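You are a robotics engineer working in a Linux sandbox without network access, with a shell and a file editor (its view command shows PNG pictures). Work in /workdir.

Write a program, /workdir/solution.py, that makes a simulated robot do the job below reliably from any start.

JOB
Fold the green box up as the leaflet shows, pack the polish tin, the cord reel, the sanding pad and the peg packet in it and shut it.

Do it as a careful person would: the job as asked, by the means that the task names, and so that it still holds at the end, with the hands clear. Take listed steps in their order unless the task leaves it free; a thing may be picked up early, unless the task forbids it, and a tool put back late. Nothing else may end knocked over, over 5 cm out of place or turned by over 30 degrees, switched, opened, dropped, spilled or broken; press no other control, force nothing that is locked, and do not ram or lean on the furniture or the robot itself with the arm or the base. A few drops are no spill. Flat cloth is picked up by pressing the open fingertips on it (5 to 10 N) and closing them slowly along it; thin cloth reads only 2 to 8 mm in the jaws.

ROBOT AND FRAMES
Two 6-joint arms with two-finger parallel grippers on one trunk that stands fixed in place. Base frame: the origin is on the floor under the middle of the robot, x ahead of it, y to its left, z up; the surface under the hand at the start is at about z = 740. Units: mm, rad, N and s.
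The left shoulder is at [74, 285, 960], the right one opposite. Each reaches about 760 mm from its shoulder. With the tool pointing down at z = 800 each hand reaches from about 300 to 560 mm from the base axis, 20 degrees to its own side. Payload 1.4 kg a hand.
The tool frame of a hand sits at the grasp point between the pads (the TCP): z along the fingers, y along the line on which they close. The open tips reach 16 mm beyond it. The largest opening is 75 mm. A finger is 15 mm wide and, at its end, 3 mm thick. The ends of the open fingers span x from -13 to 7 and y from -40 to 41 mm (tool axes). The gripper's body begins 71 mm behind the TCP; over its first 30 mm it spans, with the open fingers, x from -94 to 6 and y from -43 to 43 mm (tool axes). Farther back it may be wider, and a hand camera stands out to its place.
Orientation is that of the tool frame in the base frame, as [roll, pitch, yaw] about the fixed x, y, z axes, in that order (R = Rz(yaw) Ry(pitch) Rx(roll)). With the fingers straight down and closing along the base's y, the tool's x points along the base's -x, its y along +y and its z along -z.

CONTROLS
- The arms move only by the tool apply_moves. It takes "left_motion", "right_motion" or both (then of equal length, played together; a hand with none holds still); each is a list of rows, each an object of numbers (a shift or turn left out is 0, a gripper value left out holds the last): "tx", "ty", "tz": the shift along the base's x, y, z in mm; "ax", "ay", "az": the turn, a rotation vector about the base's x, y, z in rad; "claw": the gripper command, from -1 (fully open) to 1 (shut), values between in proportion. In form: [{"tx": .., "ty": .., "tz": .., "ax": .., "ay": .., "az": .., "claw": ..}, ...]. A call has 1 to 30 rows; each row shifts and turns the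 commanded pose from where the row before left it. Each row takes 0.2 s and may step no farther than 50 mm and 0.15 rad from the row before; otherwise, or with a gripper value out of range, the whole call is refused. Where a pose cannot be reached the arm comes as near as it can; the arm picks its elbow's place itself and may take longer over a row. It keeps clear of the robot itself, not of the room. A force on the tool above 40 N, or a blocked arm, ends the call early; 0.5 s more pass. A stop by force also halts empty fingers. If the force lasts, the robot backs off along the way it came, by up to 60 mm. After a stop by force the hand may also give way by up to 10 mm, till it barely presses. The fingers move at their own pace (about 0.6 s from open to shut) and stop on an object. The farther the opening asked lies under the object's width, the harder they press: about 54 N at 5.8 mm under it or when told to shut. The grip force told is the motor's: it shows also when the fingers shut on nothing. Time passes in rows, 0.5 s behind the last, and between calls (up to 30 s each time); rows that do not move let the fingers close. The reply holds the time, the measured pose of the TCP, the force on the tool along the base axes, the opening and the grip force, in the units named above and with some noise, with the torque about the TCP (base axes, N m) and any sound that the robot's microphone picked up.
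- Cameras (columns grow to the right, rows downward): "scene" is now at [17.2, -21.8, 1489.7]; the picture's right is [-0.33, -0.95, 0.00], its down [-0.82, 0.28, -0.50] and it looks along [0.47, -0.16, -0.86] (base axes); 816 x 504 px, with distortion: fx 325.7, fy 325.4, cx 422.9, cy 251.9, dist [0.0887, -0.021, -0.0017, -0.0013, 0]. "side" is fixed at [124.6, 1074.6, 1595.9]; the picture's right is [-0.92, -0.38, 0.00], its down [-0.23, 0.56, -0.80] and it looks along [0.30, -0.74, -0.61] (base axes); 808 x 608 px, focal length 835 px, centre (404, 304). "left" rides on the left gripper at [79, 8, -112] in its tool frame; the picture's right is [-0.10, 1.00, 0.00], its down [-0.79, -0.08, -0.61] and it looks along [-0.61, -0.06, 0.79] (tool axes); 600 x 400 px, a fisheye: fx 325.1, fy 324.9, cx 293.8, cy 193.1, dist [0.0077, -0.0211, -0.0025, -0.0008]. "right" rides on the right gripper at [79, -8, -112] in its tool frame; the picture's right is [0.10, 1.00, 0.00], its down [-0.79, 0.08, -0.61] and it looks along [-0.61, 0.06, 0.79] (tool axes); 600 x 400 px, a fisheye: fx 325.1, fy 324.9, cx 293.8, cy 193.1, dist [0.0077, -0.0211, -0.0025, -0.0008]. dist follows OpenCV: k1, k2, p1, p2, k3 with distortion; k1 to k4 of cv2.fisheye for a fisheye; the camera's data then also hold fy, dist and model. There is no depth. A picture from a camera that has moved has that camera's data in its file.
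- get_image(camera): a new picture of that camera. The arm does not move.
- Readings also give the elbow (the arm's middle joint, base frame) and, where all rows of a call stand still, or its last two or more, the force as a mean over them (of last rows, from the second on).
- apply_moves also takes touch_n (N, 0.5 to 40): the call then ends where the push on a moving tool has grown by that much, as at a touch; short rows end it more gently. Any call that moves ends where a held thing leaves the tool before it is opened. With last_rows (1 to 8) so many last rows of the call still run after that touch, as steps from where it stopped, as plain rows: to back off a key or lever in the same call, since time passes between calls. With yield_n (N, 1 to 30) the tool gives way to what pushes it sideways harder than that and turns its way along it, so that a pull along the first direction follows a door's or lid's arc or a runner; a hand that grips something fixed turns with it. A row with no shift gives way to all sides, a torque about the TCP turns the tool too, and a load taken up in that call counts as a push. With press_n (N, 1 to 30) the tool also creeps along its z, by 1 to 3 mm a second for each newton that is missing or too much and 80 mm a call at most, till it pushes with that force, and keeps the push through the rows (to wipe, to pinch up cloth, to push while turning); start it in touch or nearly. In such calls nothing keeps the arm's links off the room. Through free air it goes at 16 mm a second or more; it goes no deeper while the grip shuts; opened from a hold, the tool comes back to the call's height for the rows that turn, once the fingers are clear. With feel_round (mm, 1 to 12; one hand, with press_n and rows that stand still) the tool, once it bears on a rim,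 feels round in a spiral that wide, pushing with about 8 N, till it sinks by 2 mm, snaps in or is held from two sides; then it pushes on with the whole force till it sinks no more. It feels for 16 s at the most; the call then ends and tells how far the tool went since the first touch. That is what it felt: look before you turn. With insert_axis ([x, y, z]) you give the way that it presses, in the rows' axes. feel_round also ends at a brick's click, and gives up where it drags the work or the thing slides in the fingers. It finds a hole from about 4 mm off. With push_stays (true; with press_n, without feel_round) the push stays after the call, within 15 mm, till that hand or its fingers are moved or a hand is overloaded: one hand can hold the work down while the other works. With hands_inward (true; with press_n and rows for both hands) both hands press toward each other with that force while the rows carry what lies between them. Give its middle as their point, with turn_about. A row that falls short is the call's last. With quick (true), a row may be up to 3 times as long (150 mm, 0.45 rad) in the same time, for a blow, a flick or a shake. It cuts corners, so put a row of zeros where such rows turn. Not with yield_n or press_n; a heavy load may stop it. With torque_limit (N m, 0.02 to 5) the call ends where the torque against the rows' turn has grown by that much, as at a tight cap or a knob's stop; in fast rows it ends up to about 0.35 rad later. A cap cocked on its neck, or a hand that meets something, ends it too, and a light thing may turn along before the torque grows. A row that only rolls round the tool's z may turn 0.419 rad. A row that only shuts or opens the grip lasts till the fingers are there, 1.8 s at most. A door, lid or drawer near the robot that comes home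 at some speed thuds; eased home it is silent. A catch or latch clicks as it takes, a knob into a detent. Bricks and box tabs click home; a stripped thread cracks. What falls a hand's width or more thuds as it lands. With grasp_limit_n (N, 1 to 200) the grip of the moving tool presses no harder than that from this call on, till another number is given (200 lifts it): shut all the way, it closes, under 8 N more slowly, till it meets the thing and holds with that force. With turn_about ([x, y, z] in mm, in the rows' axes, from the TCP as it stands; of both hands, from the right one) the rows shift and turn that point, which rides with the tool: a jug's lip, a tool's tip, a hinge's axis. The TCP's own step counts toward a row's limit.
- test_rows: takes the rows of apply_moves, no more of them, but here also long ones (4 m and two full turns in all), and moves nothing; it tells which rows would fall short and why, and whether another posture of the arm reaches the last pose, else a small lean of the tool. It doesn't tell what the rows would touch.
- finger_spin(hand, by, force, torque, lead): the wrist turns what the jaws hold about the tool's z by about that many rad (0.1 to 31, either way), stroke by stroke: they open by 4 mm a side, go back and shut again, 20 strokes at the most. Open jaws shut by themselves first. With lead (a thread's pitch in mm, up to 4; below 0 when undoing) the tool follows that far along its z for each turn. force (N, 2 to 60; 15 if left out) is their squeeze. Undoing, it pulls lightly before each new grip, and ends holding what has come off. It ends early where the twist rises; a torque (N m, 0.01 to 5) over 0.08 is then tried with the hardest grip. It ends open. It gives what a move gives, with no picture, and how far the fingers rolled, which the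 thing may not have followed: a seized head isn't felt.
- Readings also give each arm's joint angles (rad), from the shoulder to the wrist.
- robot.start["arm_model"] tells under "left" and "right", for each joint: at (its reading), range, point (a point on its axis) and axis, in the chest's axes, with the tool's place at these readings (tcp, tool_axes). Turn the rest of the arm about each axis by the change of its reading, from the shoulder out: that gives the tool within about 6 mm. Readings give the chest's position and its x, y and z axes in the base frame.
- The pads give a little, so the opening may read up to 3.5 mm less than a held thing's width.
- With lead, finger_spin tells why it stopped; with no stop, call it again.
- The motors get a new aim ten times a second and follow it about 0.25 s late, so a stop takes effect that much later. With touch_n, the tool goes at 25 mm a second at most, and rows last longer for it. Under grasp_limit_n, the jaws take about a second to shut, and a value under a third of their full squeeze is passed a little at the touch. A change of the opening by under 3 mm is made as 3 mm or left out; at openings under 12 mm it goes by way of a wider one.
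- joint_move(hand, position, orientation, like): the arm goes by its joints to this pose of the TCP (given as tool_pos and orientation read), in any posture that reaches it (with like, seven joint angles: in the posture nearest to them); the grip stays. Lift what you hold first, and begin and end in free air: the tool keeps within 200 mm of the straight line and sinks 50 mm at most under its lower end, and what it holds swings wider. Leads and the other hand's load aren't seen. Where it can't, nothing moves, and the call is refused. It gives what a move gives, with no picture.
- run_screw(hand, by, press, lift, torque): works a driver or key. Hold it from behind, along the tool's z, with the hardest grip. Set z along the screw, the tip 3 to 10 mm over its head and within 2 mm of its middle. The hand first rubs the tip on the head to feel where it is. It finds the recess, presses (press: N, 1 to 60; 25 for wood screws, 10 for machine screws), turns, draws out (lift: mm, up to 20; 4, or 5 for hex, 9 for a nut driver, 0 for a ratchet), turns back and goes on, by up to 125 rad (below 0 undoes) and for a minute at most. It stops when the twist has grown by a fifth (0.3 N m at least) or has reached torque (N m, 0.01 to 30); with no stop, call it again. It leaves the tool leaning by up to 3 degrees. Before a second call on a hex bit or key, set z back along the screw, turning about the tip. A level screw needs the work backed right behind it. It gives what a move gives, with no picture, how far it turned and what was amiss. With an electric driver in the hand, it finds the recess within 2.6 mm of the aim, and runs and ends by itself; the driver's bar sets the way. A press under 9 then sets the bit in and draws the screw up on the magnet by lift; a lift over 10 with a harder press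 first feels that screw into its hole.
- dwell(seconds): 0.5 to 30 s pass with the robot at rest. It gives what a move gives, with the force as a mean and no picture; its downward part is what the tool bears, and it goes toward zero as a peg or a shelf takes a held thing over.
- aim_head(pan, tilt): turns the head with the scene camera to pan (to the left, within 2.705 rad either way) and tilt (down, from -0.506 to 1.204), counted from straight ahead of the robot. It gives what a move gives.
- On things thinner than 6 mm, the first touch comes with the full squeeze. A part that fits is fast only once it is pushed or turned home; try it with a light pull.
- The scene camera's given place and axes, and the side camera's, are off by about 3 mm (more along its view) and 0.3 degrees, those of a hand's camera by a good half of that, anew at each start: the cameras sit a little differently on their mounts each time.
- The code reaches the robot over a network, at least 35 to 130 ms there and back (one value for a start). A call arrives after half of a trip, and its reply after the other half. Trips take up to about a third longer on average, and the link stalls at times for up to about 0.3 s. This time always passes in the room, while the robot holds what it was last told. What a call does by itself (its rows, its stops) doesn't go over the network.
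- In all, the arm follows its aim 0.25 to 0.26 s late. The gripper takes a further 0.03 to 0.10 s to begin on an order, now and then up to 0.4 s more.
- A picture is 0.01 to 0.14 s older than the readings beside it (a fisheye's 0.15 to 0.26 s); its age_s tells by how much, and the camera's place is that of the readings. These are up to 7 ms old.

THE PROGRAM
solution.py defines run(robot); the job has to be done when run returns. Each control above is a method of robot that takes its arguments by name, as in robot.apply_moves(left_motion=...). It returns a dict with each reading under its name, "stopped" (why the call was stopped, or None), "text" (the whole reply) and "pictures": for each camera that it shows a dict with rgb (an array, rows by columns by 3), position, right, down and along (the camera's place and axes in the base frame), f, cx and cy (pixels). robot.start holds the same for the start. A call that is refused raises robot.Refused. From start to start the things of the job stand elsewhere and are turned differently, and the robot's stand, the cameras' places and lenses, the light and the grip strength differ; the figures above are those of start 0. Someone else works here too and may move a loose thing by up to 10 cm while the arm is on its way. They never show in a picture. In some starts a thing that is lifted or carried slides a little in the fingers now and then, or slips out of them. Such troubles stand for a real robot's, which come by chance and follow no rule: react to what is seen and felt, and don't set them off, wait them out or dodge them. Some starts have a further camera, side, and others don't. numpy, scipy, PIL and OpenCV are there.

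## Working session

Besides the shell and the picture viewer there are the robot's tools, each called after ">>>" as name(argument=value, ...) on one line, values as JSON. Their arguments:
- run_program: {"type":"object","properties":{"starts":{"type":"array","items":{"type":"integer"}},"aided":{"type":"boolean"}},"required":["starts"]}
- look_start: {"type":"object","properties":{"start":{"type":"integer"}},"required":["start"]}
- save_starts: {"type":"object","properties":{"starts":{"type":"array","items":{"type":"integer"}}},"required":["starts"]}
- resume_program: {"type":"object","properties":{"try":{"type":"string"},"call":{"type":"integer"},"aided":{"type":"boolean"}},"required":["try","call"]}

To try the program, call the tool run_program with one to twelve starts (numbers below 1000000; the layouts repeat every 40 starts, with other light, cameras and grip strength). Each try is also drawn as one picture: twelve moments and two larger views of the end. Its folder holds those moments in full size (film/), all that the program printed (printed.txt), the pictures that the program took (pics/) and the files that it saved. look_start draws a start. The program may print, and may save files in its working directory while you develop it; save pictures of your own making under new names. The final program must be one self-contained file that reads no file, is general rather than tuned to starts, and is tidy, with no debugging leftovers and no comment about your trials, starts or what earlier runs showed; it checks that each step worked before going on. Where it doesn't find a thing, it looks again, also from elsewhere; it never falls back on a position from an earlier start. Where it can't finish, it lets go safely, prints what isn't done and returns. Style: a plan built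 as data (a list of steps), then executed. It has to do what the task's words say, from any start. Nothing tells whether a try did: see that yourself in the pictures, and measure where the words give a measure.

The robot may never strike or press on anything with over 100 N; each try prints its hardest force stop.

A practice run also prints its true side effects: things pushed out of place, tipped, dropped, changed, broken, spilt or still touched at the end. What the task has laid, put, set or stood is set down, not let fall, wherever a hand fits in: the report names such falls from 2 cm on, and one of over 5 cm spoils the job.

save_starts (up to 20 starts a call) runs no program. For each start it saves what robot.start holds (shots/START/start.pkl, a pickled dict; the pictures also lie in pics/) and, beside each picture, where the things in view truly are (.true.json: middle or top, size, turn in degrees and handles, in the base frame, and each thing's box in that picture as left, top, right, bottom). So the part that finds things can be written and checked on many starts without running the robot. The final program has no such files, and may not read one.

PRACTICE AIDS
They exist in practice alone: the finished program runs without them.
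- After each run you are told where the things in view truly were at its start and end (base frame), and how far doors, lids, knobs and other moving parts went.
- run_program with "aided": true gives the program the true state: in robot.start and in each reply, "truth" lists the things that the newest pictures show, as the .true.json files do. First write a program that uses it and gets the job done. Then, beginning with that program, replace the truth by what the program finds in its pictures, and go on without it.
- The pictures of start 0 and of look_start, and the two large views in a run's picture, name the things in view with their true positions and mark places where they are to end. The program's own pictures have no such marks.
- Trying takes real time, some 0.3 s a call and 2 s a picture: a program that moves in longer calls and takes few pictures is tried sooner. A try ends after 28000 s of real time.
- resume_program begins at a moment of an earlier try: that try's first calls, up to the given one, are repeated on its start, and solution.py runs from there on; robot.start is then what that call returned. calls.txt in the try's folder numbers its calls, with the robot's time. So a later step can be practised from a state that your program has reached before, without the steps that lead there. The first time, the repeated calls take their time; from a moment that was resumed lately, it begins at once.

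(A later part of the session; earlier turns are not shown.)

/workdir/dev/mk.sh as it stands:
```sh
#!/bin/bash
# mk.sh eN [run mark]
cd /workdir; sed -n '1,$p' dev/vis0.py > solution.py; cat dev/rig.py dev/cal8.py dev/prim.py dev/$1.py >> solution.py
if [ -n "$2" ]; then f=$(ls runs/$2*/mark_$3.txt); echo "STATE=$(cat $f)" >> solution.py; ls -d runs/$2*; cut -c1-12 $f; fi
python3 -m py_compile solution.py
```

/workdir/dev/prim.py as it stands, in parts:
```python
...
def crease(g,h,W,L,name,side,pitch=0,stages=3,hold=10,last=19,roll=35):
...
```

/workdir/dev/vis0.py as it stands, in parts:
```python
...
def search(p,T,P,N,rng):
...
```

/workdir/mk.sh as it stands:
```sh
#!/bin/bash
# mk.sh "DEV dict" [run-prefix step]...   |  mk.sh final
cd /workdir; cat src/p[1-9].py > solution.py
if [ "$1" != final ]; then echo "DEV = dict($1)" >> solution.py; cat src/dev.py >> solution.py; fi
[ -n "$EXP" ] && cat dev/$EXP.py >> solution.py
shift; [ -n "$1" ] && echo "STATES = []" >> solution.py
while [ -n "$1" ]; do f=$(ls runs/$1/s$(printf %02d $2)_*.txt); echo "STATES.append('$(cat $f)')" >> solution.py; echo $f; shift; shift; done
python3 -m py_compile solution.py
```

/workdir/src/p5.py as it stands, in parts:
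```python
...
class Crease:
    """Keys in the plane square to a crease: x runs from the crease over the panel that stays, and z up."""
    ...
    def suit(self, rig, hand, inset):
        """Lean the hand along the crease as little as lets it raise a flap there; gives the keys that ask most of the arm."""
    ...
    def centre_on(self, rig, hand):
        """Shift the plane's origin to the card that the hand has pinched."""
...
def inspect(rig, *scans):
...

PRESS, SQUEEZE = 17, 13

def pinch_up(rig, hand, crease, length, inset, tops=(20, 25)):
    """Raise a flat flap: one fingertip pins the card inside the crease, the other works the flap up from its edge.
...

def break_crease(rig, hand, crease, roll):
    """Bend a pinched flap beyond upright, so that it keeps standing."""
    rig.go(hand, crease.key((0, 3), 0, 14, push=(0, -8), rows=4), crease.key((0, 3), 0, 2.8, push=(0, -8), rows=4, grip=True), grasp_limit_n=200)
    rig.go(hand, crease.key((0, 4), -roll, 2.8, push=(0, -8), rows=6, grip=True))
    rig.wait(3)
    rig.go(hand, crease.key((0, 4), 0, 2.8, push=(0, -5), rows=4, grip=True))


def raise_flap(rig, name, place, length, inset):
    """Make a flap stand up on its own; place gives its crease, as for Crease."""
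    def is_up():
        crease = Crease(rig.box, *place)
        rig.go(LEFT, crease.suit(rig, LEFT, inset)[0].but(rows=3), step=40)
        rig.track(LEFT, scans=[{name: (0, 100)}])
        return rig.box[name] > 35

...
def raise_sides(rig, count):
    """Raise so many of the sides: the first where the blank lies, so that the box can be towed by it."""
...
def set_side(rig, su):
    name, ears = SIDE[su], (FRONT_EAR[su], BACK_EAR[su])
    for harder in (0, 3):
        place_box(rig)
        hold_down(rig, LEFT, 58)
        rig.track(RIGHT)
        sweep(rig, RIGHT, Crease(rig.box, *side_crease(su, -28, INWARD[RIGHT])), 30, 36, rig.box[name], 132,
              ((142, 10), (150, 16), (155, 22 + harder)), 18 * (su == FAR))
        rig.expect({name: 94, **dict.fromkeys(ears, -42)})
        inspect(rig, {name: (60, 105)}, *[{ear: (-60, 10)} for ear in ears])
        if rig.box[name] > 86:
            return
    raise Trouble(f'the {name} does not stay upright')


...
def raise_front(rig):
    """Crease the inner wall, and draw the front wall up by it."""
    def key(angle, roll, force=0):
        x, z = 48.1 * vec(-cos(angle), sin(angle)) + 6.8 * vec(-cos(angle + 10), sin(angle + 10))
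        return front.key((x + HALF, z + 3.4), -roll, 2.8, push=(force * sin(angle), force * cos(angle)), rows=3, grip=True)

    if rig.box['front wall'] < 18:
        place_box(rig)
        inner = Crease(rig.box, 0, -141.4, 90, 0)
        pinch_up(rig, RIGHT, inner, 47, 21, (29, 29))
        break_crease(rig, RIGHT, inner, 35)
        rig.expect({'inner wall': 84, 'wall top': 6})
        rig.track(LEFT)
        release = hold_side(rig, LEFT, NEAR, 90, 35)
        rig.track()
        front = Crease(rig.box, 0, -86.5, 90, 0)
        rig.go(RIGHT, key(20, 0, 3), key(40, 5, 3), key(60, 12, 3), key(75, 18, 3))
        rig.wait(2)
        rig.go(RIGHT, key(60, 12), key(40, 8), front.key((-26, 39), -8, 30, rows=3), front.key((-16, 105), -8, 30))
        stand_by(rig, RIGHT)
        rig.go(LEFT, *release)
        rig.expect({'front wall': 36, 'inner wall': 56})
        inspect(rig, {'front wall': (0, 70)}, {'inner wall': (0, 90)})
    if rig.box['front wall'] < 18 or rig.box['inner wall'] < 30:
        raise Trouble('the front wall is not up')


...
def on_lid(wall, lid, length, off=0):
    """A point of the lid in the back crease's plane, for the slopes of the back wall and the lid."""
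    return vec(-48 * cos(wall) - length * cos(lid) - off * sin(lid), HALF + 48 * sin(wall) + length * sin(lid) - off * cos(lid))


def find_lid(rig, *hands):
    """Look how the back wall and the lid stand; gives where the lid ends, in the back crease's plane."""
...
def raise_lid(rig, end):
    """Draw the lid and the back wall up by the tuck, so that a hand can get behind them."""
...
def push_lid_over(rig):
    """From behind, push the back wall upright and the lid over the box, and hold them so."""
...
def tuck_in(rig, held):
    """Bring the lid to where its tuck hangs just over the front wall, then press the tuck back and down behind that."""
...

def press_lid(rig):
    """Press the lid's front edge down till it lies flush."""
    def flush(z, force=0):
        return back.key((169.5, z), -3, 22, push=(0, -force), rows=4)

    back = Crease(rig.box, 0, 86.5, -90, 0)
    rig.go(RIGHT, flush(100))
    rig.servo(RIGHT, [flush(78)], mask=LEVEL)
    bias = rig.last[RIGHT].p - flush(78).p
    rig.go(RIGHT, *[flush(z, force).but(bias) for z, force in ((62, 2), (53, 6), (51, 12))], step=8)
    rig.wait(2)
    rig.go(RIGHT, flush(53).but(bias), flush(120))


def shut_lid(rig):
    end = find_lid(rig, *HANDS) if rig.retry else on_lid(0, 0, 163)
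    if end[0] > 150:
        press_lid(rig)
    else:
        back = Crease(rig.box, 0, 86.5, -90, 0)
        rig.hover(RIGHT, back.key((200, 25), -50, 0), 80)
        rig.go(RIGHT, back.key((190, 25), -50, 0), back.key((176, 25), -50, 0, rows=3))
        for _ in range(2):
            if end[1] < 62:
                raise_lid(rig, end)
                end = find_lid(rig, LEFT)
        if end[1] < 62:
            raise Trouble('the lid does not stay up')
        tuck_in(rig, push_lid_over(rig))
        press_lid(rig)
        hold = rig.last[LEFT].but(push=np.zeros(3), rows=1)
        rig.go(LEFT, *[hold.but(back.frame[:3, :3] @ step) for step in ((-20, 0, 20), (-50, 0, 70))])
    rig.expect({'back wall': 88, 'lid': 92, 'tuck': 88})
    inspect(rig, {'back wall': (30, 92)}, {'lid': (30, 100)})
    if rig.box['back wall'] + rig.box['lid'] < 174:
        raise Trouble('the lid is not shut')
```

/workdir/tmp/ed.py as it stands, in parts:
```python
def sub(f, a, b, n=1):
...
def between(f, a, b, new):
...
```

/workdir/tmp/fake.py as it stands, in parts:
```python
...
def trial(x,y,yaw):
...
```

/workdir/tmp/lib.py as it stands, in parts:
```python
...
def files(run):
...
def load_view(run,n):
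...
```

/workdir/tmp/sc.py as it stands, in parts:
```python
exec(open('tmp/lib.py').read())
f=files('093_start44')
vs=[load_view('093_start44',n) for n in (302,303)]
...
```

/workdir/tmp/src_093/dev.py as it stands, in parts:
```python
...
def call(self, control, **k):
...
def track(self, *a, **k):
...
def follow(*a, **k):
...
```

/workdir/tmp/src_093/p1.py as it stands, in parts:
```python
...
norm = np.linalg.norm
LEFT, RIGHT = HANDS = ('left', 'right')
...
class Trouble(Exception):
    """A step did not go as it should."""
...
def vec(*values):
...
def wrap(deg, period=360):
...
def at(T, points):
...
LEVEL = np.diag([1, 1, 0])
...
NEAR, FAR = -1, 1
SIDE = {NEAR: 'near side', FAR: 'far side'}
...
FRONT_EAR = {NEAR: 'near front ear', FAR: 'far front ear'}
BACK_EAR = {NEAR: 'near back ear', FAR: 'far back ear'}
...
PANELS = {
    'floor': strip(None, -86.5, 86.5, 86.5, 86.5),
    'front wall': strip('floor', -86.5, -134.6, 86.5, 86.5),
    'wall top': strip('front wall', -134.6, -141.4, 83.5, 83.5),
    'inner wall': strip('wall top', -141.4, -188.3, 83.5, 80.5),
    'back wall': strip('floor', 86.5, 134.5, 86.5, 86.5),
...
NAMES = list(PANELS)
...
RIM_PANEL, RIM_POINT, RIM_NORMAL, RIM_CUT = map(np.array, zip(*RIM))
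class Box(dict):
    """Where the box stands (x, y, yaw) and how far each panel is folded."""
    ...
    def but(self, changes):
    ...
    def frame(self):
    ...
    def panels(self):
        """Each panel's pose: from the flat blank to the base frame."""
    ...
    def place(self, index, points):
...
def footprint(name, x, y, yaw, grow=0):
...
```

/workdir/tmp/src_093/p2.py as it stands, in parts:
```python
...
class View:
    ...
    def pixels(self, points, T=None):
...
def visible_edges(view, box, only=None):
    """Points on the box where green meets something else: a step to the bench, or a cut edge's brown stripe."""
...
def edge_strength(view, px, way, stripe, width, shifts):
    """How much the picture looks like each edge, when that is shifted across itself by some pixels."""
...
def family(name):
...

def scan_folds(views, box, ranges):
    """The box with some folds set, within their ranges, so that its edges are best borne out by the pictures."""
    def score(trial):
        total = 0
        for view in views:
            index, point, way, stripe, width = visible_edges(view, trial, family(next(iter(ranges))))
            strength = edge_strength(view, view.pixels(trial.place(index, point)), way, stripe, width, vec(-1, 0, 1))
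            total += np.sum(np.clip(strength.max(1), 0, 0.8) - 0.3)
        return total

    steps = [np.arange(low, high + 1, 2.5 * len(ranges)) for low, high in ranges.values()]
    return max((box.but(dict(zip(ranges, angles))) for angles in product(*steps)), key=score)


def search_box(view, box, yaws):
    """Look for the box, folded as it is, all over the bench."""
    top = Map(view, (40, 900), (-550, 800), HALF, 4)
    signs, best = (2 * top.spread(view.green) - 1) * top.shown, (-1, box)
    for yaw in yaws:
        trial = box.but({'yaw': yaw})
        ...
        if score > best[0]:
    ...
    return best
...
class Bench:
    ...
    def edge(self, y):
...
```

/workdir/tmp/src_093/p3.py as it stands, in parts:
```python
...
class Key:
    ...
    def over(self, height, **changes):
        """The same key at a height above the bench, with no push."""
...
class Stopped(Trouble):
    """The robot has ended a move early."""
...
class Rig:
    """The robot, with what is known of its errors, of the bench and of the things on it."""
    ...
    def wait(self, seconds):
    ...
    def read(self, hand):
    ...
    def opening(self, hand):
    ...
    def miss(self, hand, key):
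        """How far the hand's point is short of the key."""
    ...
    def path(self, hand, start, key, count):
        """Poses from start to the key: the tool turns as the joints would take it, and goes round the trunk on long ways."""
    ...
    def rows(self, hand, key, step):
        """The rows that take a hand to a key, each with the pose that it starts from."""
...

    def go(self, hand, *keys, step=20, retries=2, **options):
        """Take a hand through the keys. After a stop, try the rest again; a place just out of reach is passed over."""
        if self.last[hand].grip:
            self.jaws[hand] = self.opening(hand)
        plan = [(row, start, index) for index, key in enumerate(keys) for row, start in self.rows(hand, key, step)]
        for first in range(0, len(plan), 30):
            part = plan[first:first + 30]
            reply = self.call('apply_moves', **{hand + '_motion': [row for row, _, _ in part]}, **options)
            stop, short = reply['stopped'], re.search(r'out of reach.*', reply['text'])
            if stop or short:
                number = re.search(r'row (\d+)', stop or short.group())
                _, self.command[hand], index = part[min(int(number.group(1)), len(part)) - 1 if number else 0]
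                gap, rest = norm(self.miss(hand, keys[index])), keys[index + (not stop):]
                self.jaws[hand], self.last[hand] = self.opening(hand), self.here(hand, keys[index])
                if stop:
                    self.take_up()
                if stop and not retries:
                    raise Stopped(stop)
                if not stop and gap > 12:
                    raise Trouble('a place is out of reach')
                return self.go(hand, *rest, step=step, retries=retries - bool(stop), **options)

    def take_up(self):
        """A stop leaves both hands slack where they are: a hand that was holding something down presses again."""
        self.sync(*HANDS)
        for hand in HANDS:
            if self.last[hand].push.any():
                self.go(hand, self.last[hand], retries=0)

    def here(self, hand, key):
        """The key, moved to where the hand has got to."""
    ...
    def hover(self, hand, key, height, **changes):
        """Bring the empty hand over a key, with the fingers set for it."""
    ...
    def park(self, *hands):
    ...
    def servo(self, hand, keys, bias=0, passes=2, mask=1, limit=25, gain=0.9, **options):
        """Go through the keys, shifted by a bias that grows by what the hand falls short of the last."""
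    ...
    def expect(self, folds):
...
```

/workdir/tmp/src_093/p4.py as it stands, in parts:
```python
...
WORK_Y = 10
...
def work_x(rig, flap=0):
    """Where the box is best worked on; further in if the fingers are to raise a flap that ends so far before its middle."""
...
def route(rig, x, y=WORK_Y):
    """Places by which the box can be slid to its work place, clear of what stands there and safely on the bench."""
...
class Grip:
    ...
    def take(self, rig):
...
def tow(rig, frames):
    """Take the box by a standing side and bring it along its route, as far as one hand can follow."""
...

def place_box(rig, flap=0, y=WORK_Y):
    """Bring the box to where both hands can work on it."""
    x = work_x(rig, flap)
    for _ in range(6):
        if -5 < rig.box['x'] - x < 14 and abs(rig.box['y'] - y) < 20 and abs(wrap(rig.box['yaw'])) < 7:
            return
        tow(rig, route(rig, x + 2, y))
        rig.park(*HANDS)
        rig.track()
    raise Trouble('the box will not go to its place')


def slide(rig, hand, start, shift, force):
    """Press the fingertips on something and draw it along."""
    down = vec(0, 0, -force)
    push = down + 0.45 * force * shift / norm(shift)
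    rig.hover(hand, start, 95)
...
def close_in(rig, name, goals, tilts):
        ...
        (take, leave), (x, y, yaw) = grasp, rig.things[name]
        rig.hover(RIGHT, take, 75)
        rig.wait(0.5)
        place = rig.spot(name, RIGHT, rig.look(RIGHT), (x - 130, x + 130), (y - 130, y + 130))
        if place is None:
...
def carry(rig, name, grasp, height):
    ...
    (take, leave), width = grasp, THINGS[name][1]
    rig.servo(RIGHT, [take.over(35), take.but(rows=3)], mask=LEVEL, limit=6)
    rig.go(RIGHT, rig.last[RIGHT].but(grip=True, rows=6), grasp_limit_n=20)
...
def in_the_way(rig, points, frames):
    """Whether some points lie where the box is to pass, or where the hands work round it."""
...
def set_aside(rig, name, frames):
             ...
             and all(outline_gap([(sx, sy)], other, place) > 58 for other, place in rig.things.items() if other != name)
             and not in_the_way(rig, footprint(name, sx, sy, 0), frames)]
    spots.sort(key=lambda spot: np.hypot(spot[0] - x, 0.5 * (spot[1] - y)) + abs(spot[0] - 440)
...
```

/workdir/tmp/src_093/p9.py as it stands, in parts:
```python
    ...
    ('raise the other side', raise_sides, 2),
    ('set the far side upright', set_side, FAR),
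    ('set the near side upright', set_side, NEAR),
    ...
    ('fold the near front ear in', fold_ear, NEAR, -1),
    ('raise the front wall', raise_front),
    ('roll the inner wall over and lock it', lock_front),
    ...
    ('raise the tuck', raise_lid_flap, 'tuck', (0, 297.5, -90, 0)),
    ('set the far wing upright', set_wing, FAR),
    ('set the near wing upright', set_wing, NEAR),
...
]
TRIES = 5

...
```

View /workdir/tmp/a.png

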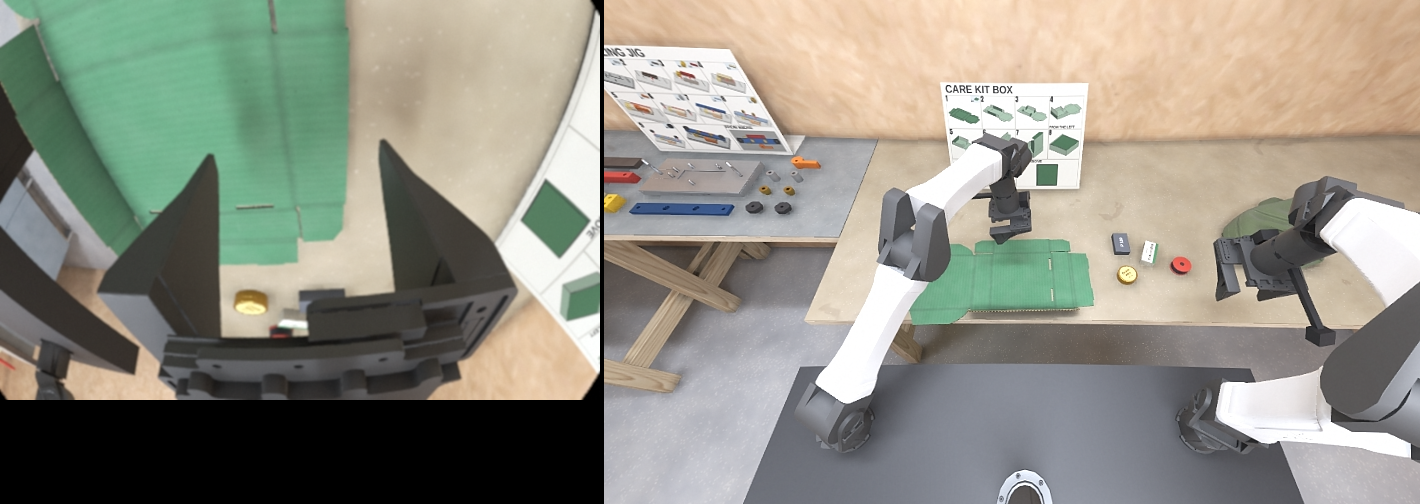

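```bash
cd /workdir && nproc && cat > tmp/scan_eval.py <<'E'
exec(open('tmp/lib.py').read())
from multiprocessing import Pool
def scan2(views, box, ranges, tol, base):
    shifts=[np.arange(-n,n+1.) for n in (max(1,round(tol*view.picture['f']/norm(view.eye-box.place(np.array([NAMES.index(next(iter(ranges)))]), RIM_POINT[RIM_PANEL==NAMES.index(next(iter(ranges)))].mean(0)[None])[0]))) for view in views)]
    def score(trial):
        total = 0
        for view,sh in zip(views,shifts):
            index, point, way, stripe, width = visible_edges(view, trial, family(next(iter(ranges))))
            strength = edge_strength(view, view.pixels(trial.place(index, point)), way, stripe, width, sh)*(1-0.25*(np.abs(sh)/(sh[-1]+1))**2)
            total += np.sum(np.clip(strength.max(1), 0, 0.8) - base)
        return total
    steps = [np.arange(low, high + 1, 2.5 * len(ranges)) for low, high in ranges.values()]
    return max((box.but(dict(zip(ranges, angles))) for angles in product(*steps)), key=score)
def groups(run):
    f=files(run); out=[]
    for n in f:
        if f[n][2]=='scene' and n+1 in f and f[n+1][2]!='scene':
            g=[n,n+1]+([n+2] if n+2 in f and f[n+2][2]!='scene' else []); out.append((run,g))
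    return out
def job(a):
    run,g=a
    d=pickle.load(open(files(run)[g[-1]][0],'rb')); step=d['step']; cams=''.join(files(run)[n][2][0] for n in g[1:]); t=d['true']; scans=None
    w=step.split()
    if step.startswith('raise') and cams=='l' and 'front' not in step:
        if 'side' in step: scans=[{n:(0,100)} for n in SIDE.values() if d['box'][n] in (0,65)][-1:]; kind='side up'
        else: scans=[{step[10:]:(0,100)}]; kind='flap up'
    elif cams=='lr':
        if 'side upright' in step: su=FAR if 'far' in step else NEAR; scans=[{SIDE[su]:(0,105)}]; kind='set side'
        elif 'ear in' in step: scans=[{' '.join(w[2:5]):(-60,115)}]; kind='ear'
        elif 'wing upright' in step: scans=[{' '.join(w[2:4]):(60,115)}]; kind='wing'
        elif 'raise the front' in step: scans=[{'front wall': (0, 70)}, {'inner wall': (0, 90)}]; kind='front'
        elif 'lock' in step: scans=[{'front wall': (30, 95)}]; kind='lock'
        elif 'shut' in step: scans=[{'back wall': (0, 90), 'lid': (0, 95)}, {'tuck': (20, 100)}]; kind='lid'
    elif cams=='r' and 'shut' in step: scans=[{'lid': (40, 95)}, {'tuck': (20, 100)}]; kind='tuck'
    if not scans: return None
    views=[load_view(run,n)[0] for n in g]; box0,_=Rig.follow(views,Box(d['box'])); res=[]
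    for tol,base in VAR:
        box=box0
        for r in scans: box=scan2(views,box,r,tol,base) if tol else scan_folds(views,box,r)
        box,share=Rig.follow(views,box); n=list(scans[0])
        res.append((sum(box[k]-t[k] for k in n),share))
    return kind,run,g[0],round(sum(t[k] for k in n)),res
VAR=eval(sys.argv[1])
if __name__=='__main__':
    runs=[os.path.basename(r) for p in sys.argv[2:] for r in glob.glob(f'runs/{p}_start*')]
    R=[r for r in Pool(int(os.environ.get('NP',4))).map(job,[g for run in runs for g in groups(run)],4) if r]
    pickle.dump(R,open('tmp/scan_eval.pkl','wb'))
    for kind in sorted({r[0] for r in R}):
        E=np.array([[e for e,_ in r[4]] for r in R if r[0]==kind])
        print(kind,len(E),'med',np.median(np.abs(E),0),'>6',(np.abs(E)>6).sum(0),'>15',(np.abs(E)>15).sum(0))
E
export OMP_NUM_THREADS=1; time NP=$(nproc) timeout 560 python3 tmp/scan_eval.py "[(0,0),(2.5,0.3),(4,0.35)]" 093
```

```text
2
real	9m20.008s
user	0m0.280s
sys	0m0.058s
```

```bash
cd /workdir && pkill -f scan_eval; export OMP_NUM_THREADS=1; cat > tmp/t1.py <<'E'
import sys,time
sys.argv=['x','[(0,0),(2.5,0.3),(4,0.35)]']
src0=open('tmp/scan_eval.py').read().replace("__name__=='__main__'","False"); exec(src0)
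for g in groups('093_start44')[:7]:
    t0=time.time(); print(job(g), round(time.time()-t0,1),flush=True)
E
timeout 60 python3 tmp/t1.py
```

```text
Traceback (most recent call last):
  File "/workdir/tmp/t1.py", line 5, in <module>
    t0=time.time(); print(job(g), round(time.time()-t0,1),flush=True)
                          ~~~^^^
  File "<string>", line 25, in job
KeyError: 'near side'
```

```bash
cd /workdir && sed -i "s/t=d\['true'\]; scans=None/t=Box(d['true']); d['box']=Box(d['box']); scans=None/" tmp/scan_eval.py && export OMP_NUM_THREADS=1 && timeout 40 python3 tmp/t1.py; cat tmp/ed.py; sed -n '/^class Box/,/^THINGS/p' src/p1.py
```

```text
('side up', '093_start44', 89, 0, [(np.float64(0.0), np.float64(0.95)), (np.float64(0.0), np.float64(0.95)), (np.float64(0.0), np.float64(0.95))]) 1.8
('side up', '093_start44', 136, 0, [(np.float64(-0.2), np.float64(0.9152542372881356)), (np.float64(-0.2), np.float64(0.9152542372881356)), (np.float64(-0.2), np.float64(0.9152542372881356))]) 1.8
('side up', '093_start44', 200, 0, [(np.float64(-0.2), np.float64(0.908675799086758)), (np.float64(-0.2), np.float64(0.908675799086758)), (np.float64(-0.2), np.float64(0.908675799086758))]) 1.8
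('side up', '093_start44', 223, 0, [(np.float64(-0.3), np.float64(0.9711538461538461)), (np.float64(-0.3), np.float64(0.9711538461538461)), (np.float64(-0.3), np.float64(0.9711538461538461))]) 1.8
('side up', '093_start44', 302, 0, [(np.float64(77.86971133105887), np.float64(0.6055363321799307)), (np.float64(-0.8709777998725265), np.float64(0.6357827476038339)), (np.float64(-0.8709777998725265), np.float64(0.6357827476038339))]) 1.9
None 0.0
('set side', '093_start44', 322, 0, [(np.float64(-0.3), np.float64(0.7419354838709677)), (np.float64(-0.3), np.float64(0.7419354838709677)), (np.float64(-0.3), np.float64(0.7419354838709677))]) 3.0
def sub(f, a, b, n=1):
    p=f'/workdir/src/{f}.py'; s=open(p).read()
    assert s.count(a)>=1, ('missing', f, a[:60])
    assert n==0 or s.count(a)==n, ('count', s.count(a), a[:60])
    open(p,'w').write(s.replace(a,b))
def between(f, a, b, new):
    p=f'/workdir/src/{f}.py'; s=open(p).read()
    i=s.index(a); j=s.index(b,i+1) if b else len(s)
    open(p,'w').write(s[:i]+new+s[j:])
class Box(dict):
    """Where the box stands (x, y, yaw) and how far each panel is folded."""

    def __missing__(self, name):
        return 0.0

    def but(self, changes):
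        return Box({**self, **changes})

    @property
    def frame(self):
        return BENCH @ flat(self['x'], self['y'], self['yaw'])

    def panels(self):
        """Each panel's pose: from the flat blank to the base frame."""
        poses = {'floor': self.frame}
        for name, panel in list(PANELS.items())[1:]:
            R, pivot = rot(np.radians(self[name]) * panel.axis), panel.corners[0]
            poses[name] = poses[panel.parent] @ pose(R, pivot - R @ pivot)
        return poses

    def outlines(self):
        return [at(T, PANELS[name].corners) for name, T in self.panels().items()]

    def place(self, index, points):
        T = np.array(list(self.panels().values()))[index]
        return np.einsum('nij,nj->ni', T[:, :3, :3], points) + T[:, :3, 3]

    def hit(self, eye, points):
        """For the rays from the eye through the points: how far behind the point each meets card."""
        rays = points - eye
        nearest = np.full(len(points), np.inf)
        for name, T in self.panels().items():
            panel, start, way = PANELS[name], at(inv(T), eye), rays @ T[:3, :3]
            t = (HALF + HALF * np.sign(start[2] - HALF) - start[2]) / (way[:, 2] + 1e-9)
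            inside = ((start + t[:, None] * way) @ panel.normals.T <= panel.bounds + 0.3).all(1)
            nearest = np.where(inside & (t > 0), np.minimum(nearest, t), nearest)
        return (nearest - 1) * norm(rays, axis=1)


# Length, width and height; the tin and the reel are round.
THINGS = {'peg packet': (70, 36, 21), 'sanding pad': (66, 42, 20), 'polish tin': (51, 51, 20), 'cord reel': (48, 48, 22)}
```

```bash
cd /workdir && export OMP_NUM_THREADS=1 && cp -r src tmp/src_097 && (NP=2 nohup python3 tmp/scan_eval.py "[(0,0),(3,0.32)]" 093_start43 093_start49 093_start59 > tmp/scan1.txt 2>&1 &) ; sed -i 's/runs\/{p}_start\*/runs\/{p}*/' tmp/scan_eval.py; sleep 1; pkill -f scan_eval; (NP=2 nohup python3 tmp/scan_eval.py "[(0,0),(3,0.32)]" 093_start43 093_start49 093_start59 093_start41 > tmp/scan1.txt 2>&1 &); sleep 2
python3 - <<'E'
exec(open('tmp/ed.py').read())
between('p5','PRESS, SQUEEZE = 17, 13','def break_crease','''def pinch_up(rig, hand, crease, length, inset, top=25):
    """Raise a flat flap: one fingertip pins the card inside the crease, the other works the flap up from its edge.

    By turns the hand rolls up with the edge caught on the finger's low corner, which gives the flap a set,
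    and rocks while the fingers shut.
    """
    def key(roll, opening, press=19, side=0, x=inset, toe=7, **more):
        return crease.key((x, 3), -roll, opening, push=(side, -press), toe=toe, **more)

    def land(roll, toe):
        low = key(roll, wide, 0, toe=toe, rows=2)
        rig.go(hand, low.over(40), low.over(8), low, key(roll, wide, toe=toe, rows=4), retries=0)

    def prise():
        land(dip, 7)
        rolls = [key(roll, wide - 10 - 0.15 * roll, 19 - roll / 9, rows=2, grip=True) for roll in (*np.linspace(0.5, top, 4)[1:], top)]
        rig.go(hand, key(dip, wide - 3, side=3, rows=3, grip=True), key(0.5, wide - 9, side=3, rows=6, grip=True), *rolls,
               rolls[-1].but(grip=False, opening=wide, rows=1), key(top, wide, 6, rows=2), grasp_limit_n=16, retries=0)

    def rock(squeeze, turns):
        land(-2, 0)
        rig.go(hand, key(-2, wide - 9, side=3, toe=0, rows=5, grip=True), grasp_limit_n=squeeze, retries=0)
        spans = [rig.opening(hand)]
        while spans[-1] > 0.6 * length and rig.miss(hand, key(-2, spans[-1], toe=0)) @ crease.frame[:3, 0] < inset + 3:
            if len(spans) > turns and spans[-4] - spans[-1] < 5:
                return
            rig.go(hand, key(-2, spans[-1] - 4, side=2, toe=0, pitch=13 * (-1) ** len(spans), rows=4, grip=True), retries=0)
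            spans.append(rig.opening(hand))
        for press, pitch in ((12, 0), (5, 10), (5, -10)):
            if 4.5 < rig.opening(hand) < 0.7 * length:
                rig.go(hand, key(0, 3, press + 2, x=0, toe=0, pitch=pitch, rows=6, grip=True),
                       key(0, 3, press - 2, x=0, toe=0, rows=3, grip=True), grasp_limit_n=22, retries=0)

    wide, dip = min(75, length + inset + 8), (-2.8, -3.5, -2)[rig.retry % 3]
    crease.suit(rig, hand, inset)
    rig.hover(hand, key(dip, wide), 75)
    for rocking in (None, (13, 6), None, (16, 8), None, (16, 8), None, (19, 8)):
        with suppress(Stopped):
            rock(*rocking) if rocking else prise()
        span = rig.opening(hand)
        if 1.2 < span < 14:
            return crease.centre_on(rig, hand)
        loose = rig.last[hand].but(grip=False, opening=min(span + 12, wide), push=vec(0, 0, -5), rows=3)
        rig.go(hand, loose, loose.over(25, rows=2), key(dip, wide).over(45, rows=3), grasp_limit_n=200)
        if span < 0.7 * length:
            break
    raise Trouble('the flap has not come up')


''')
sub('p5',"pinch_up(rig, RIGHT, inner, 47, 21, (29, 29))","pinch_up(rig, RIGHT, inner, 47, 21, 29)")
sub('p5',"rig.track(LEFT, scans=[{name: (0, 100)}])","rig.track(LEFT, scans=[{name: (0, 100)}] if rig.retry or rig.box[name] else [])")
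sub('p5','''    name, ears = SIDE[su], (FRONT_EAR[su], BACK_EAR[su])
''','''    name, ears = SIDE[su], (FRONT_EAR[su], BACK_EAR[su])
    if rig.retry:
        inspect(rig, {name: (0, 105)})
        raise_sides(rig, 2)
''')
between('p5','def press_lid',None,'''def press_lid(rig):
    """Press the lid's front edge down till it lies flush; gives whether it has gone down."""
    def flush(z, force=0):
        return back.key((169.5, z), -3, 22, push=(0, -force), rows=4)

    back = Crease(rig.box, 0, 86.5, -90, 0)
    rig.go(RIGHT, flush(100))
    rig.servo(RIGHT, [flush(92)], mask=LEVEL)
    bias = rig.last[RIGHT].p - flush(92).p
    rig.go(RIGHT, flush(62, 2).but(bias), flush(58, 5).but(bias), step=8)
    if rig.miss(RIGHT, flush(51))[2] > -20:
        rig.go(RIGHT, flush(53, 6).but(bias), flush(51, 12).but(bias), step=8)
        rig.wait(2)
    down = rig.miss(RIGHT, flush(51))[2] > -9
    rig.go(RIGHT, flush(53 if down else 80).but(bias), flush(120))
    return down


def shut_lid(rig):
    end = find_lid(rig, *HANDS) if rig.retry else on_lid(0, 0, 163)
    if end[0] > 150:
        down = press_lid(rig)
    else:
        back = Crease(rig.box, 0, 86.5, -90, 0)
        rig.hover(RIGHT, back.key((200, 25), -50, 0), 80)
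        rig.go(RIGHT, back.key((190, 25), -50, 0), back.key((176, 25), -50, 0, rows=3))
        for _ in range(2):
            if end[1] < 62:
                raise_lid(rig, end)
                end = find_lid(rig, LEFT)
        if end[1] < 62:
            raise Trouble('the lid does not stay up')
        tuck_in(rig, push_lid_over(rig))
        down = press_lid(rig)
        hold = rig.last[LEFT].but(push=np.zeros(3), rows=1)
        rig.go(LEFT, *[hold.but(back.frame[:3, :3] @ step) for step in ((-20, 0, 20), (-50, 0, 70))])
    rig.expect({'back wall': 88, 'lid': 92, 'tuck': 88} if down else {'back wall': 48, 'lid': 48})
    length, height = find_lid(rig, *HANDS)
    if not down or length < 150 or height > 66:
        raise Trouble('the lid is not shut')
''')
between('p3','    def go(self','    def take_up','''    def go(self, hand, *keys, step=20, retries=2, **options):
        """Take a hand through the keys. After a stop, try the rest again; a place just out of reach is passed over."""
        if self.last[hand].grip:
            self.jaws[hand] = self.opening(hand)
        plan = [(row, start, index) for index, key in enumerate(keys) for row, start in self.rows(hand, key, step)]
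        for first in range(0, len(plan), 30):
            part = plan[first:first + 30]
            reply = self.call('apply_moves', **{hand + '_motion': [row for row, _, _ in part]}, **options)
            stop, short = reply['stopped'], re.search(r'out of reach.*', reply['text'])
            if stop or short:
                number = re.search(r'row (\\d+)', stop or short.group())
                _, self.command[hand], index = part[min(int(number.group(1)), len(part)) - 1 if number else 0]
                gap, rest = norm(self.miss(hand, keys[index])), keys[index + (not stop):]
                self.jaws[hand], self.last[hand] = self.opening(hand), self.here(hand, keys[index])
                if stop:
                    retries -= 0.25 if self.is_harmless(stop) else 1
                    self.take_up()
                if retries <= -1:
                    raise Stopped(stop)
                if not stop and gap > 12:
                    raise Trouble('a place is out of reach')
                return self.go(hand, *rest, step=step, retries=retries, **options)

    def is_harmless(self, stop):
        """Whether a stop tells only that card has slid out from between fingers that were not gripping it."""
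        return 'left the tool' in stop and not any(self.last[hand].grip for hand in HANDS if hand + ' hand' in stop)

''')
between('p4','def place_box','def slide','''def place_box(rig, flap=0, y=WORK_Y):
    """Bring the box to where both hands can work on it, aiming off by what the last tow has missed."""
    x, beyond = work_x(rig, flap), 2
    for tows, slack in enumerate((0, 0, 0, 1, 3, 5, 7, 9)):
        short = x - rig.box['x']
        if abs(rig.box['y'] - y) < 20 + slack and abs(wrap(rig.box['yaw'])) < 7 + slack / 3:
            if -14 - slack < short < 5 + slack:
                return
            beyond = np.clip(beyond + 0.8 * (short + 3) * bool(tows), -20, 20)
        tow(rig, route(rig, x + beyond, y))
        rig.park(*HANDS)
        rig.track()
    raise Trouble('the box will not go to its place')


''')
sub('p4',"not in_the_way(rig, footprint(name, sx, sy, 0), frames)]","not in_the_way(rig, footprint(name, sx, sy, 0, 15), frames)]")
sub('p4','''        rig.hover(RIGHT, take, 75)
        rig.wait(0.5)
''','''        rig.hover(RIGHT, take.back(60), 75 + 20 * (rig.retry % 3))
        rig.wait(0.5)
''')
sub('p4',"[take.over(35), take.but(rows=3)]","[take.over(65), take.over(35), take.but(rows=3)]")
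sub('p9',"TRIES = 5","TRIES = 7")
E
grep -n "def footprint" -A8 src/p1.py
```

```text
281:def footprint(name, x, y, yaw, grow=0):
282-    length, width = np.add(THINGS[name][:2], 2 * grow) / 2
283-    angles = np.arange(0, 360, 15)
284-    shape = (np.c_[cos(angles), sin(angles)] if is_round(name) else vec((1, 1), (-1, 1), (-1, -1), (1, -1)))
285-    return at(flat(x, y, yaw), np.c_[shape * (length, width), np.zeros(len(shape))])
286-
```

```bash
cd /workdir && python3 - <<'E'
exec(open('tmp/ed.py').read())
between('p5','def raise_flap','def sweep','''def raise_flap(rig, name, place, length, inset):
    """Make a flap stand up on its own; place gives its crease, as for Crease."""
    def angle():
        crease = Crease(rig.box, *place)
        rig.go(LEFT, crease.suit(rig, LEFT, inset)[0].but(rows=3), step=40)
        rig.track(LEFT, scans=[{name: (0, 100)}] if rig.retry or rig.box[name] else [])
        return rig.box[name]

    rig.park(RIGHT)
    if angle() < 54:
        crease = Crease(rig.box, *place)
        pinch_up(rig, LEFT, crease, length, inset)
        break_crease(rig, LEFT, crease, 30)
        rig.go(LEFT, crease.key((0, 3), 0, 40, push=(0, -3), rows=4), crease.key((0, 75), 0, 40))
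        rig.expect({name: 65})
        if angle() < 35:
            raise Trouble(f'the {name} is not up')


''')
E
sleep 100; cat tmp/scan1.txt
```

```text
(no output)
```

```bash
cd /workdir && for i in $(seq 30); do [ -s tmp/scan1.txt ] && break; sleep 5; done; cat tmp/scan1.txt; ps aux | grep scan_eval | head -3
```

```text
ear 16 med [2.8 2.0] >6 [2 0] >15 [0 0]
flap up 26 med [0.6 0.6] >6 [0 0] >15 [0 0]
front 4 med [3.0 2.8] >6 [0 0] >15 [0 0]
lid 9 med [1.2 1.2] >6 [4 4] >15 [4 4]
lock 4 med [3.5 3.5] >6 [0 0] >15 [0 0]
set side 9 med [0.9 0.9] >6 [1 1] >15 [1 1]
side up 19 med [0.3 0.3] >6 [0 0] >15 [0 0]
tuck 7 med [1.0 1.8] >6 [0 0] >15 [0 0]
wing 9 med [0.6 1.7] >6 [0 0] >15 [0 0]
agent    16590  0.0  0.0   4320  2604 ?        S    06:06   0:00 grep scan_eval
```

```bash
cd /workdir && python3 - <<'E'
import pickle
for r in pickle.load(open('tmp/scan_eval.pkl','rb')):
    if max(abs(e) for e,_ in r[4])>5 or r[0] in('lid','wing'): print(r[:4],[(round(e),round(s,2)) for e,s in r[4]])
exec(open('tmp/ed.py').read())
between('p2','def scan_folds','def search_box','''def scan_folds(views, box, ranges):
    """The box with some folds set, within their ranges, so that its edges are best borne out by the pictures."""
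    def score(trial):
        total = 0
        for view in views:
            index, point, way, stripe, width = visible_edges(view, trial, family(name))
            play = max(1, round(3 * view.picture['f'] / norm(view.eye - middle)))
            shifts = np.arange(-play, play + 1.)
            strength = edge_strength(view, view.pixels(trial.place(index, point)), way, stripe, width, shifts)
            total += np.sum(np.clip((strength * (1 - 0.25 * (shifts / (play + 1)) ** 2)).max(1), 0, 0.8) - 0.32)
        return total

    name = next(iter(ranges))
    middle = at(box.panels()[name], PANELS[name].corners.mean(0))
    steps = [np.arange(low, high + 1, 2.5 * len(ranges)) for low, high in ranges.values()]
    return max((box.but(dict(zip(ranges, angles))) for angles in product(*steps)), key=score)


''')
E
grep -n "ns=87" runs/093_start49/out.txt | cut -c1-150; cat tmp/fake.py | head -50
```

```text
('ear', '093_start43', 390, 89) [(-6, np.float64(0.81)), (-6, np.float64(0.81))]
('wing', '093_start43', 812, 101) [(2, np.float64(0.79)), (2, np.float64(0.79))]
('wing', '093_start43', 836, 100) [(0, np.float64(0.78)), (0, np.float64(0.78))]
('lid', '093_start43', 924, -1) [(25, np.float64(0.75)), (25, np.float64(0.76))]
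('lid', '093_start43', 954, 180) [(-1, np.float64(0.76)), (-1, np.float64(0.71))]
('set side', '093_start49', 387, 87) [(-17, np.float64(0.83)), (-17, np.float64(0.83))]
('wing', '093_start49', 693, 95) [(2, np.float64(0.8)), (2, np.float64(0.8))]
('wing', '093_start49', 713, 99) [(0, np.float64(0.79)), (0, np.float64(0.79))]
('lid', '093_start49', 786, -1) [(25, np.float64(0.84)), (25, np.float64(0.84))]
('lid', '093_start49', 812, 172) [(0, np.float64(0.8)), (0, np.float64(0.8))]
('lid', '093_start49', 822, 180) [(-1, np.float64(0.77)), (-1, np.float64(0.77))]
('ear', '093_start59', 411, 86) [(-6, np.float64(0.8)), (-6, np.float64(0.8))]
('ear', '093_start59', 432, 89) [(-7, np.float64(0.75)), (-1, np.float64(0.76))]
('wing', '093_start59', 772, 68) [(0, np.float64(0.78)), (2, np.float64(0.78))]
('wing', '093_start59', 794, 100) [(3, np.float64(0.78)), (3, np.float64(0.78))]
('wing', '093_start59', 814, 96) [(-1, np.float64(0.77)), (0, np.float64(0.77))]
('lid', '093_start59', 888, -1) [(26, np.float64(0.77)), (26, np.float64(0.77))]
('lid', '093_start59', 920, 96) [(0, np.float64(0.74)), (0, np.float64(0.74))]
('ear', '093_start41', 414, 87) [(-7, np.float64(0.75)), (0, np.float64(0.76))]
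('wing', '093_start41', 720, 100) [(3, np.float64(0.8)), (3, np.float64(0.8))]
('wing', '093_start41', 743, 100) [(0, np.float64(0.78)), (0, np.float64(0.78))]
('lid', '093_start41', 829, -1) [(26, np.float64(0.82)), (26, np.float64(0.82))]
('lid', '093_start41', 859, 180) [(-1, np.float64(0.73)), (-1, np.float64(0.73))]
48:[389]   track lr at 391,5,1 err -0.2,3.0,0.1 ns=87(-17) nfe=-14(+19) nbe=-14(+7) sh=0.81
49:[393]   track r at 391,5,1 err -0.3,2.0,0.2 ns=87(-17) nfe=-14(+19) nbe=-14(+6) sh=0.80
"""Kinematic dry run: a fake robot that follows its commands; reports joint room per step."""
import sys,pickle,numpy as np
src=''.join(open(f'src/p{i}.py').read() for i in (1,2,3,4,5,9)); exec(src)
st=pickle.load(open('shots/0/start.pkl','rb'))
class Fake:
    Refused=ValueError; start=st
class B:
    def edge(s,y): return EDGE+0*y
    def clearance(s,p): return np.full(np.asarray(p).shape[:-1],500.)
def trial(x,y,yaw):
    rig=Rig(Fake()); rig.bench=B(); rig.box=Box(x=x,y=y,yaw=yaw); worst={}; cur=[None]; t=[0]
    def call(control,**k):
        for h in HANDS:
            T=rig.command[h]; rig.reading[h+'_tool_pos']=T[:3,3]; rig.reading[h+'_orientation']=Rotation.from_matrix(T[:3,:3]).as_euler('xyz')
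            if h+'_motion' in k and control=='apply_moves': rig.reading[h+'_opening']=rig.last[h].opening if rig.last[h].grip and rig.last[h].opening else rig.jaws[h]
        if control=='apply_moves': t[0]+=.2*len([v for n,v in k.items() if 'motion' in n][0])+.6
        if 'stop' in str(cur[0]) or 'lock' in str(cur[0]): rig.sounds+=['c']*2
        return dict(text='',stopped=None)
    rig.call=call; rig.allowed=lambda *a,**k:True; rig.track=lambda *a,**k:None; rig.miss=lambda h,k:np.zeros(3)
    aim=rig.aim
    def aim2(h,key):
        q=rig.arms[h].joints(key.pose); T,p,a=forward(h,q); q=q+np.cross(a,at(T,key.tip)-p)@key.push/1000/STIFFNESS
        m=np.degrees(np.minimum(q-LOW,HIGH-q)); k=(cur[0],h[0])
        if m.min()<worst.get(k,(99,))[0]: worst[k]=(m.min(),m.argmin(),at(inv(rig.box.frame),key.p).round())
        return aim(h,key)
    rig.aim=aim2; globals()['place_box']=lambda *a:None
    for title,step,*a in PLAN[3:]:
        if step in (pack,calibrate) or "tow" in title: continue
        cur[0]=title
        try: step(rig,*a)
        except Trouble as e: print('  trouble',title,e)
    print((x,y,yaw),'time',round(t[0]))
    for k,w in worst.items():
        if w[0]<3: print('    ',k,round(w[0],1),'joint',w[1],w[2])
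EDGE=190
for a in ((363,-10,4),(399,30,4)): trial(*a)
```

```bash
cd /workdir && ls -d runs/082_* runs/093_* | sed 's/runs\///' | tr '\n' ' '; echo; cat sm.sh; timeout 200 python3 tmp/fake.py 2>&1 | tail -30; ./mk.sh "save=1,tries=5,trace=('pinch_up','tow','carry','raise_lid','draw_nearer','nudge_blank')"
```

```text
082_start42 082_start43 082_start47 082_start5 082_start50 082_start56 082_start59 082_start65 082_start66 082_start67 082_start68 082_start75 093_start41 093_start43 093_start44 093_start49 093_start5 093_start50 093_start56 093_start59 093_start64 093_start65 093_start68 093_start75 
#!/bin/bash
# sm.sh run : one summary per start
for d in runs/$1_*; do echo "--- ${d#*_}"; grep -E "===|TROUBLE|FAILED|CRASH|TEXT|LOST|Error|END|CHEAT" $d/out.txt | grep -v "sound" | sed 's/ real=.*//; s/  */ /g' | cut -c1-130 | awk '/===/{sub("t=","",$NF); if ($3%5==0) printf "%s@%s ", $3, $NF; s=$3; next} {printf "\n  s%s %s ", s, $0}'; echo; done
(363, -10, 4) time 690
     ('raise one side', 'l') -41.6 joint 5 [-66. -40. 100.]
     ('raise the other side', 'l') -38.8 joint 5 [ 87. -40.   4.]
(399, 30, 4) time 696
     ('raise one side', 'l') -35.6 joint 5 [-66. -40. 100.]
     ('raise the other side', 'l') -31.0 joint 5 [ 86. -40.   4.]
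     ('set the far side upright', 'r') -4.1 joint 2 [ 67. -28.  32.]
```

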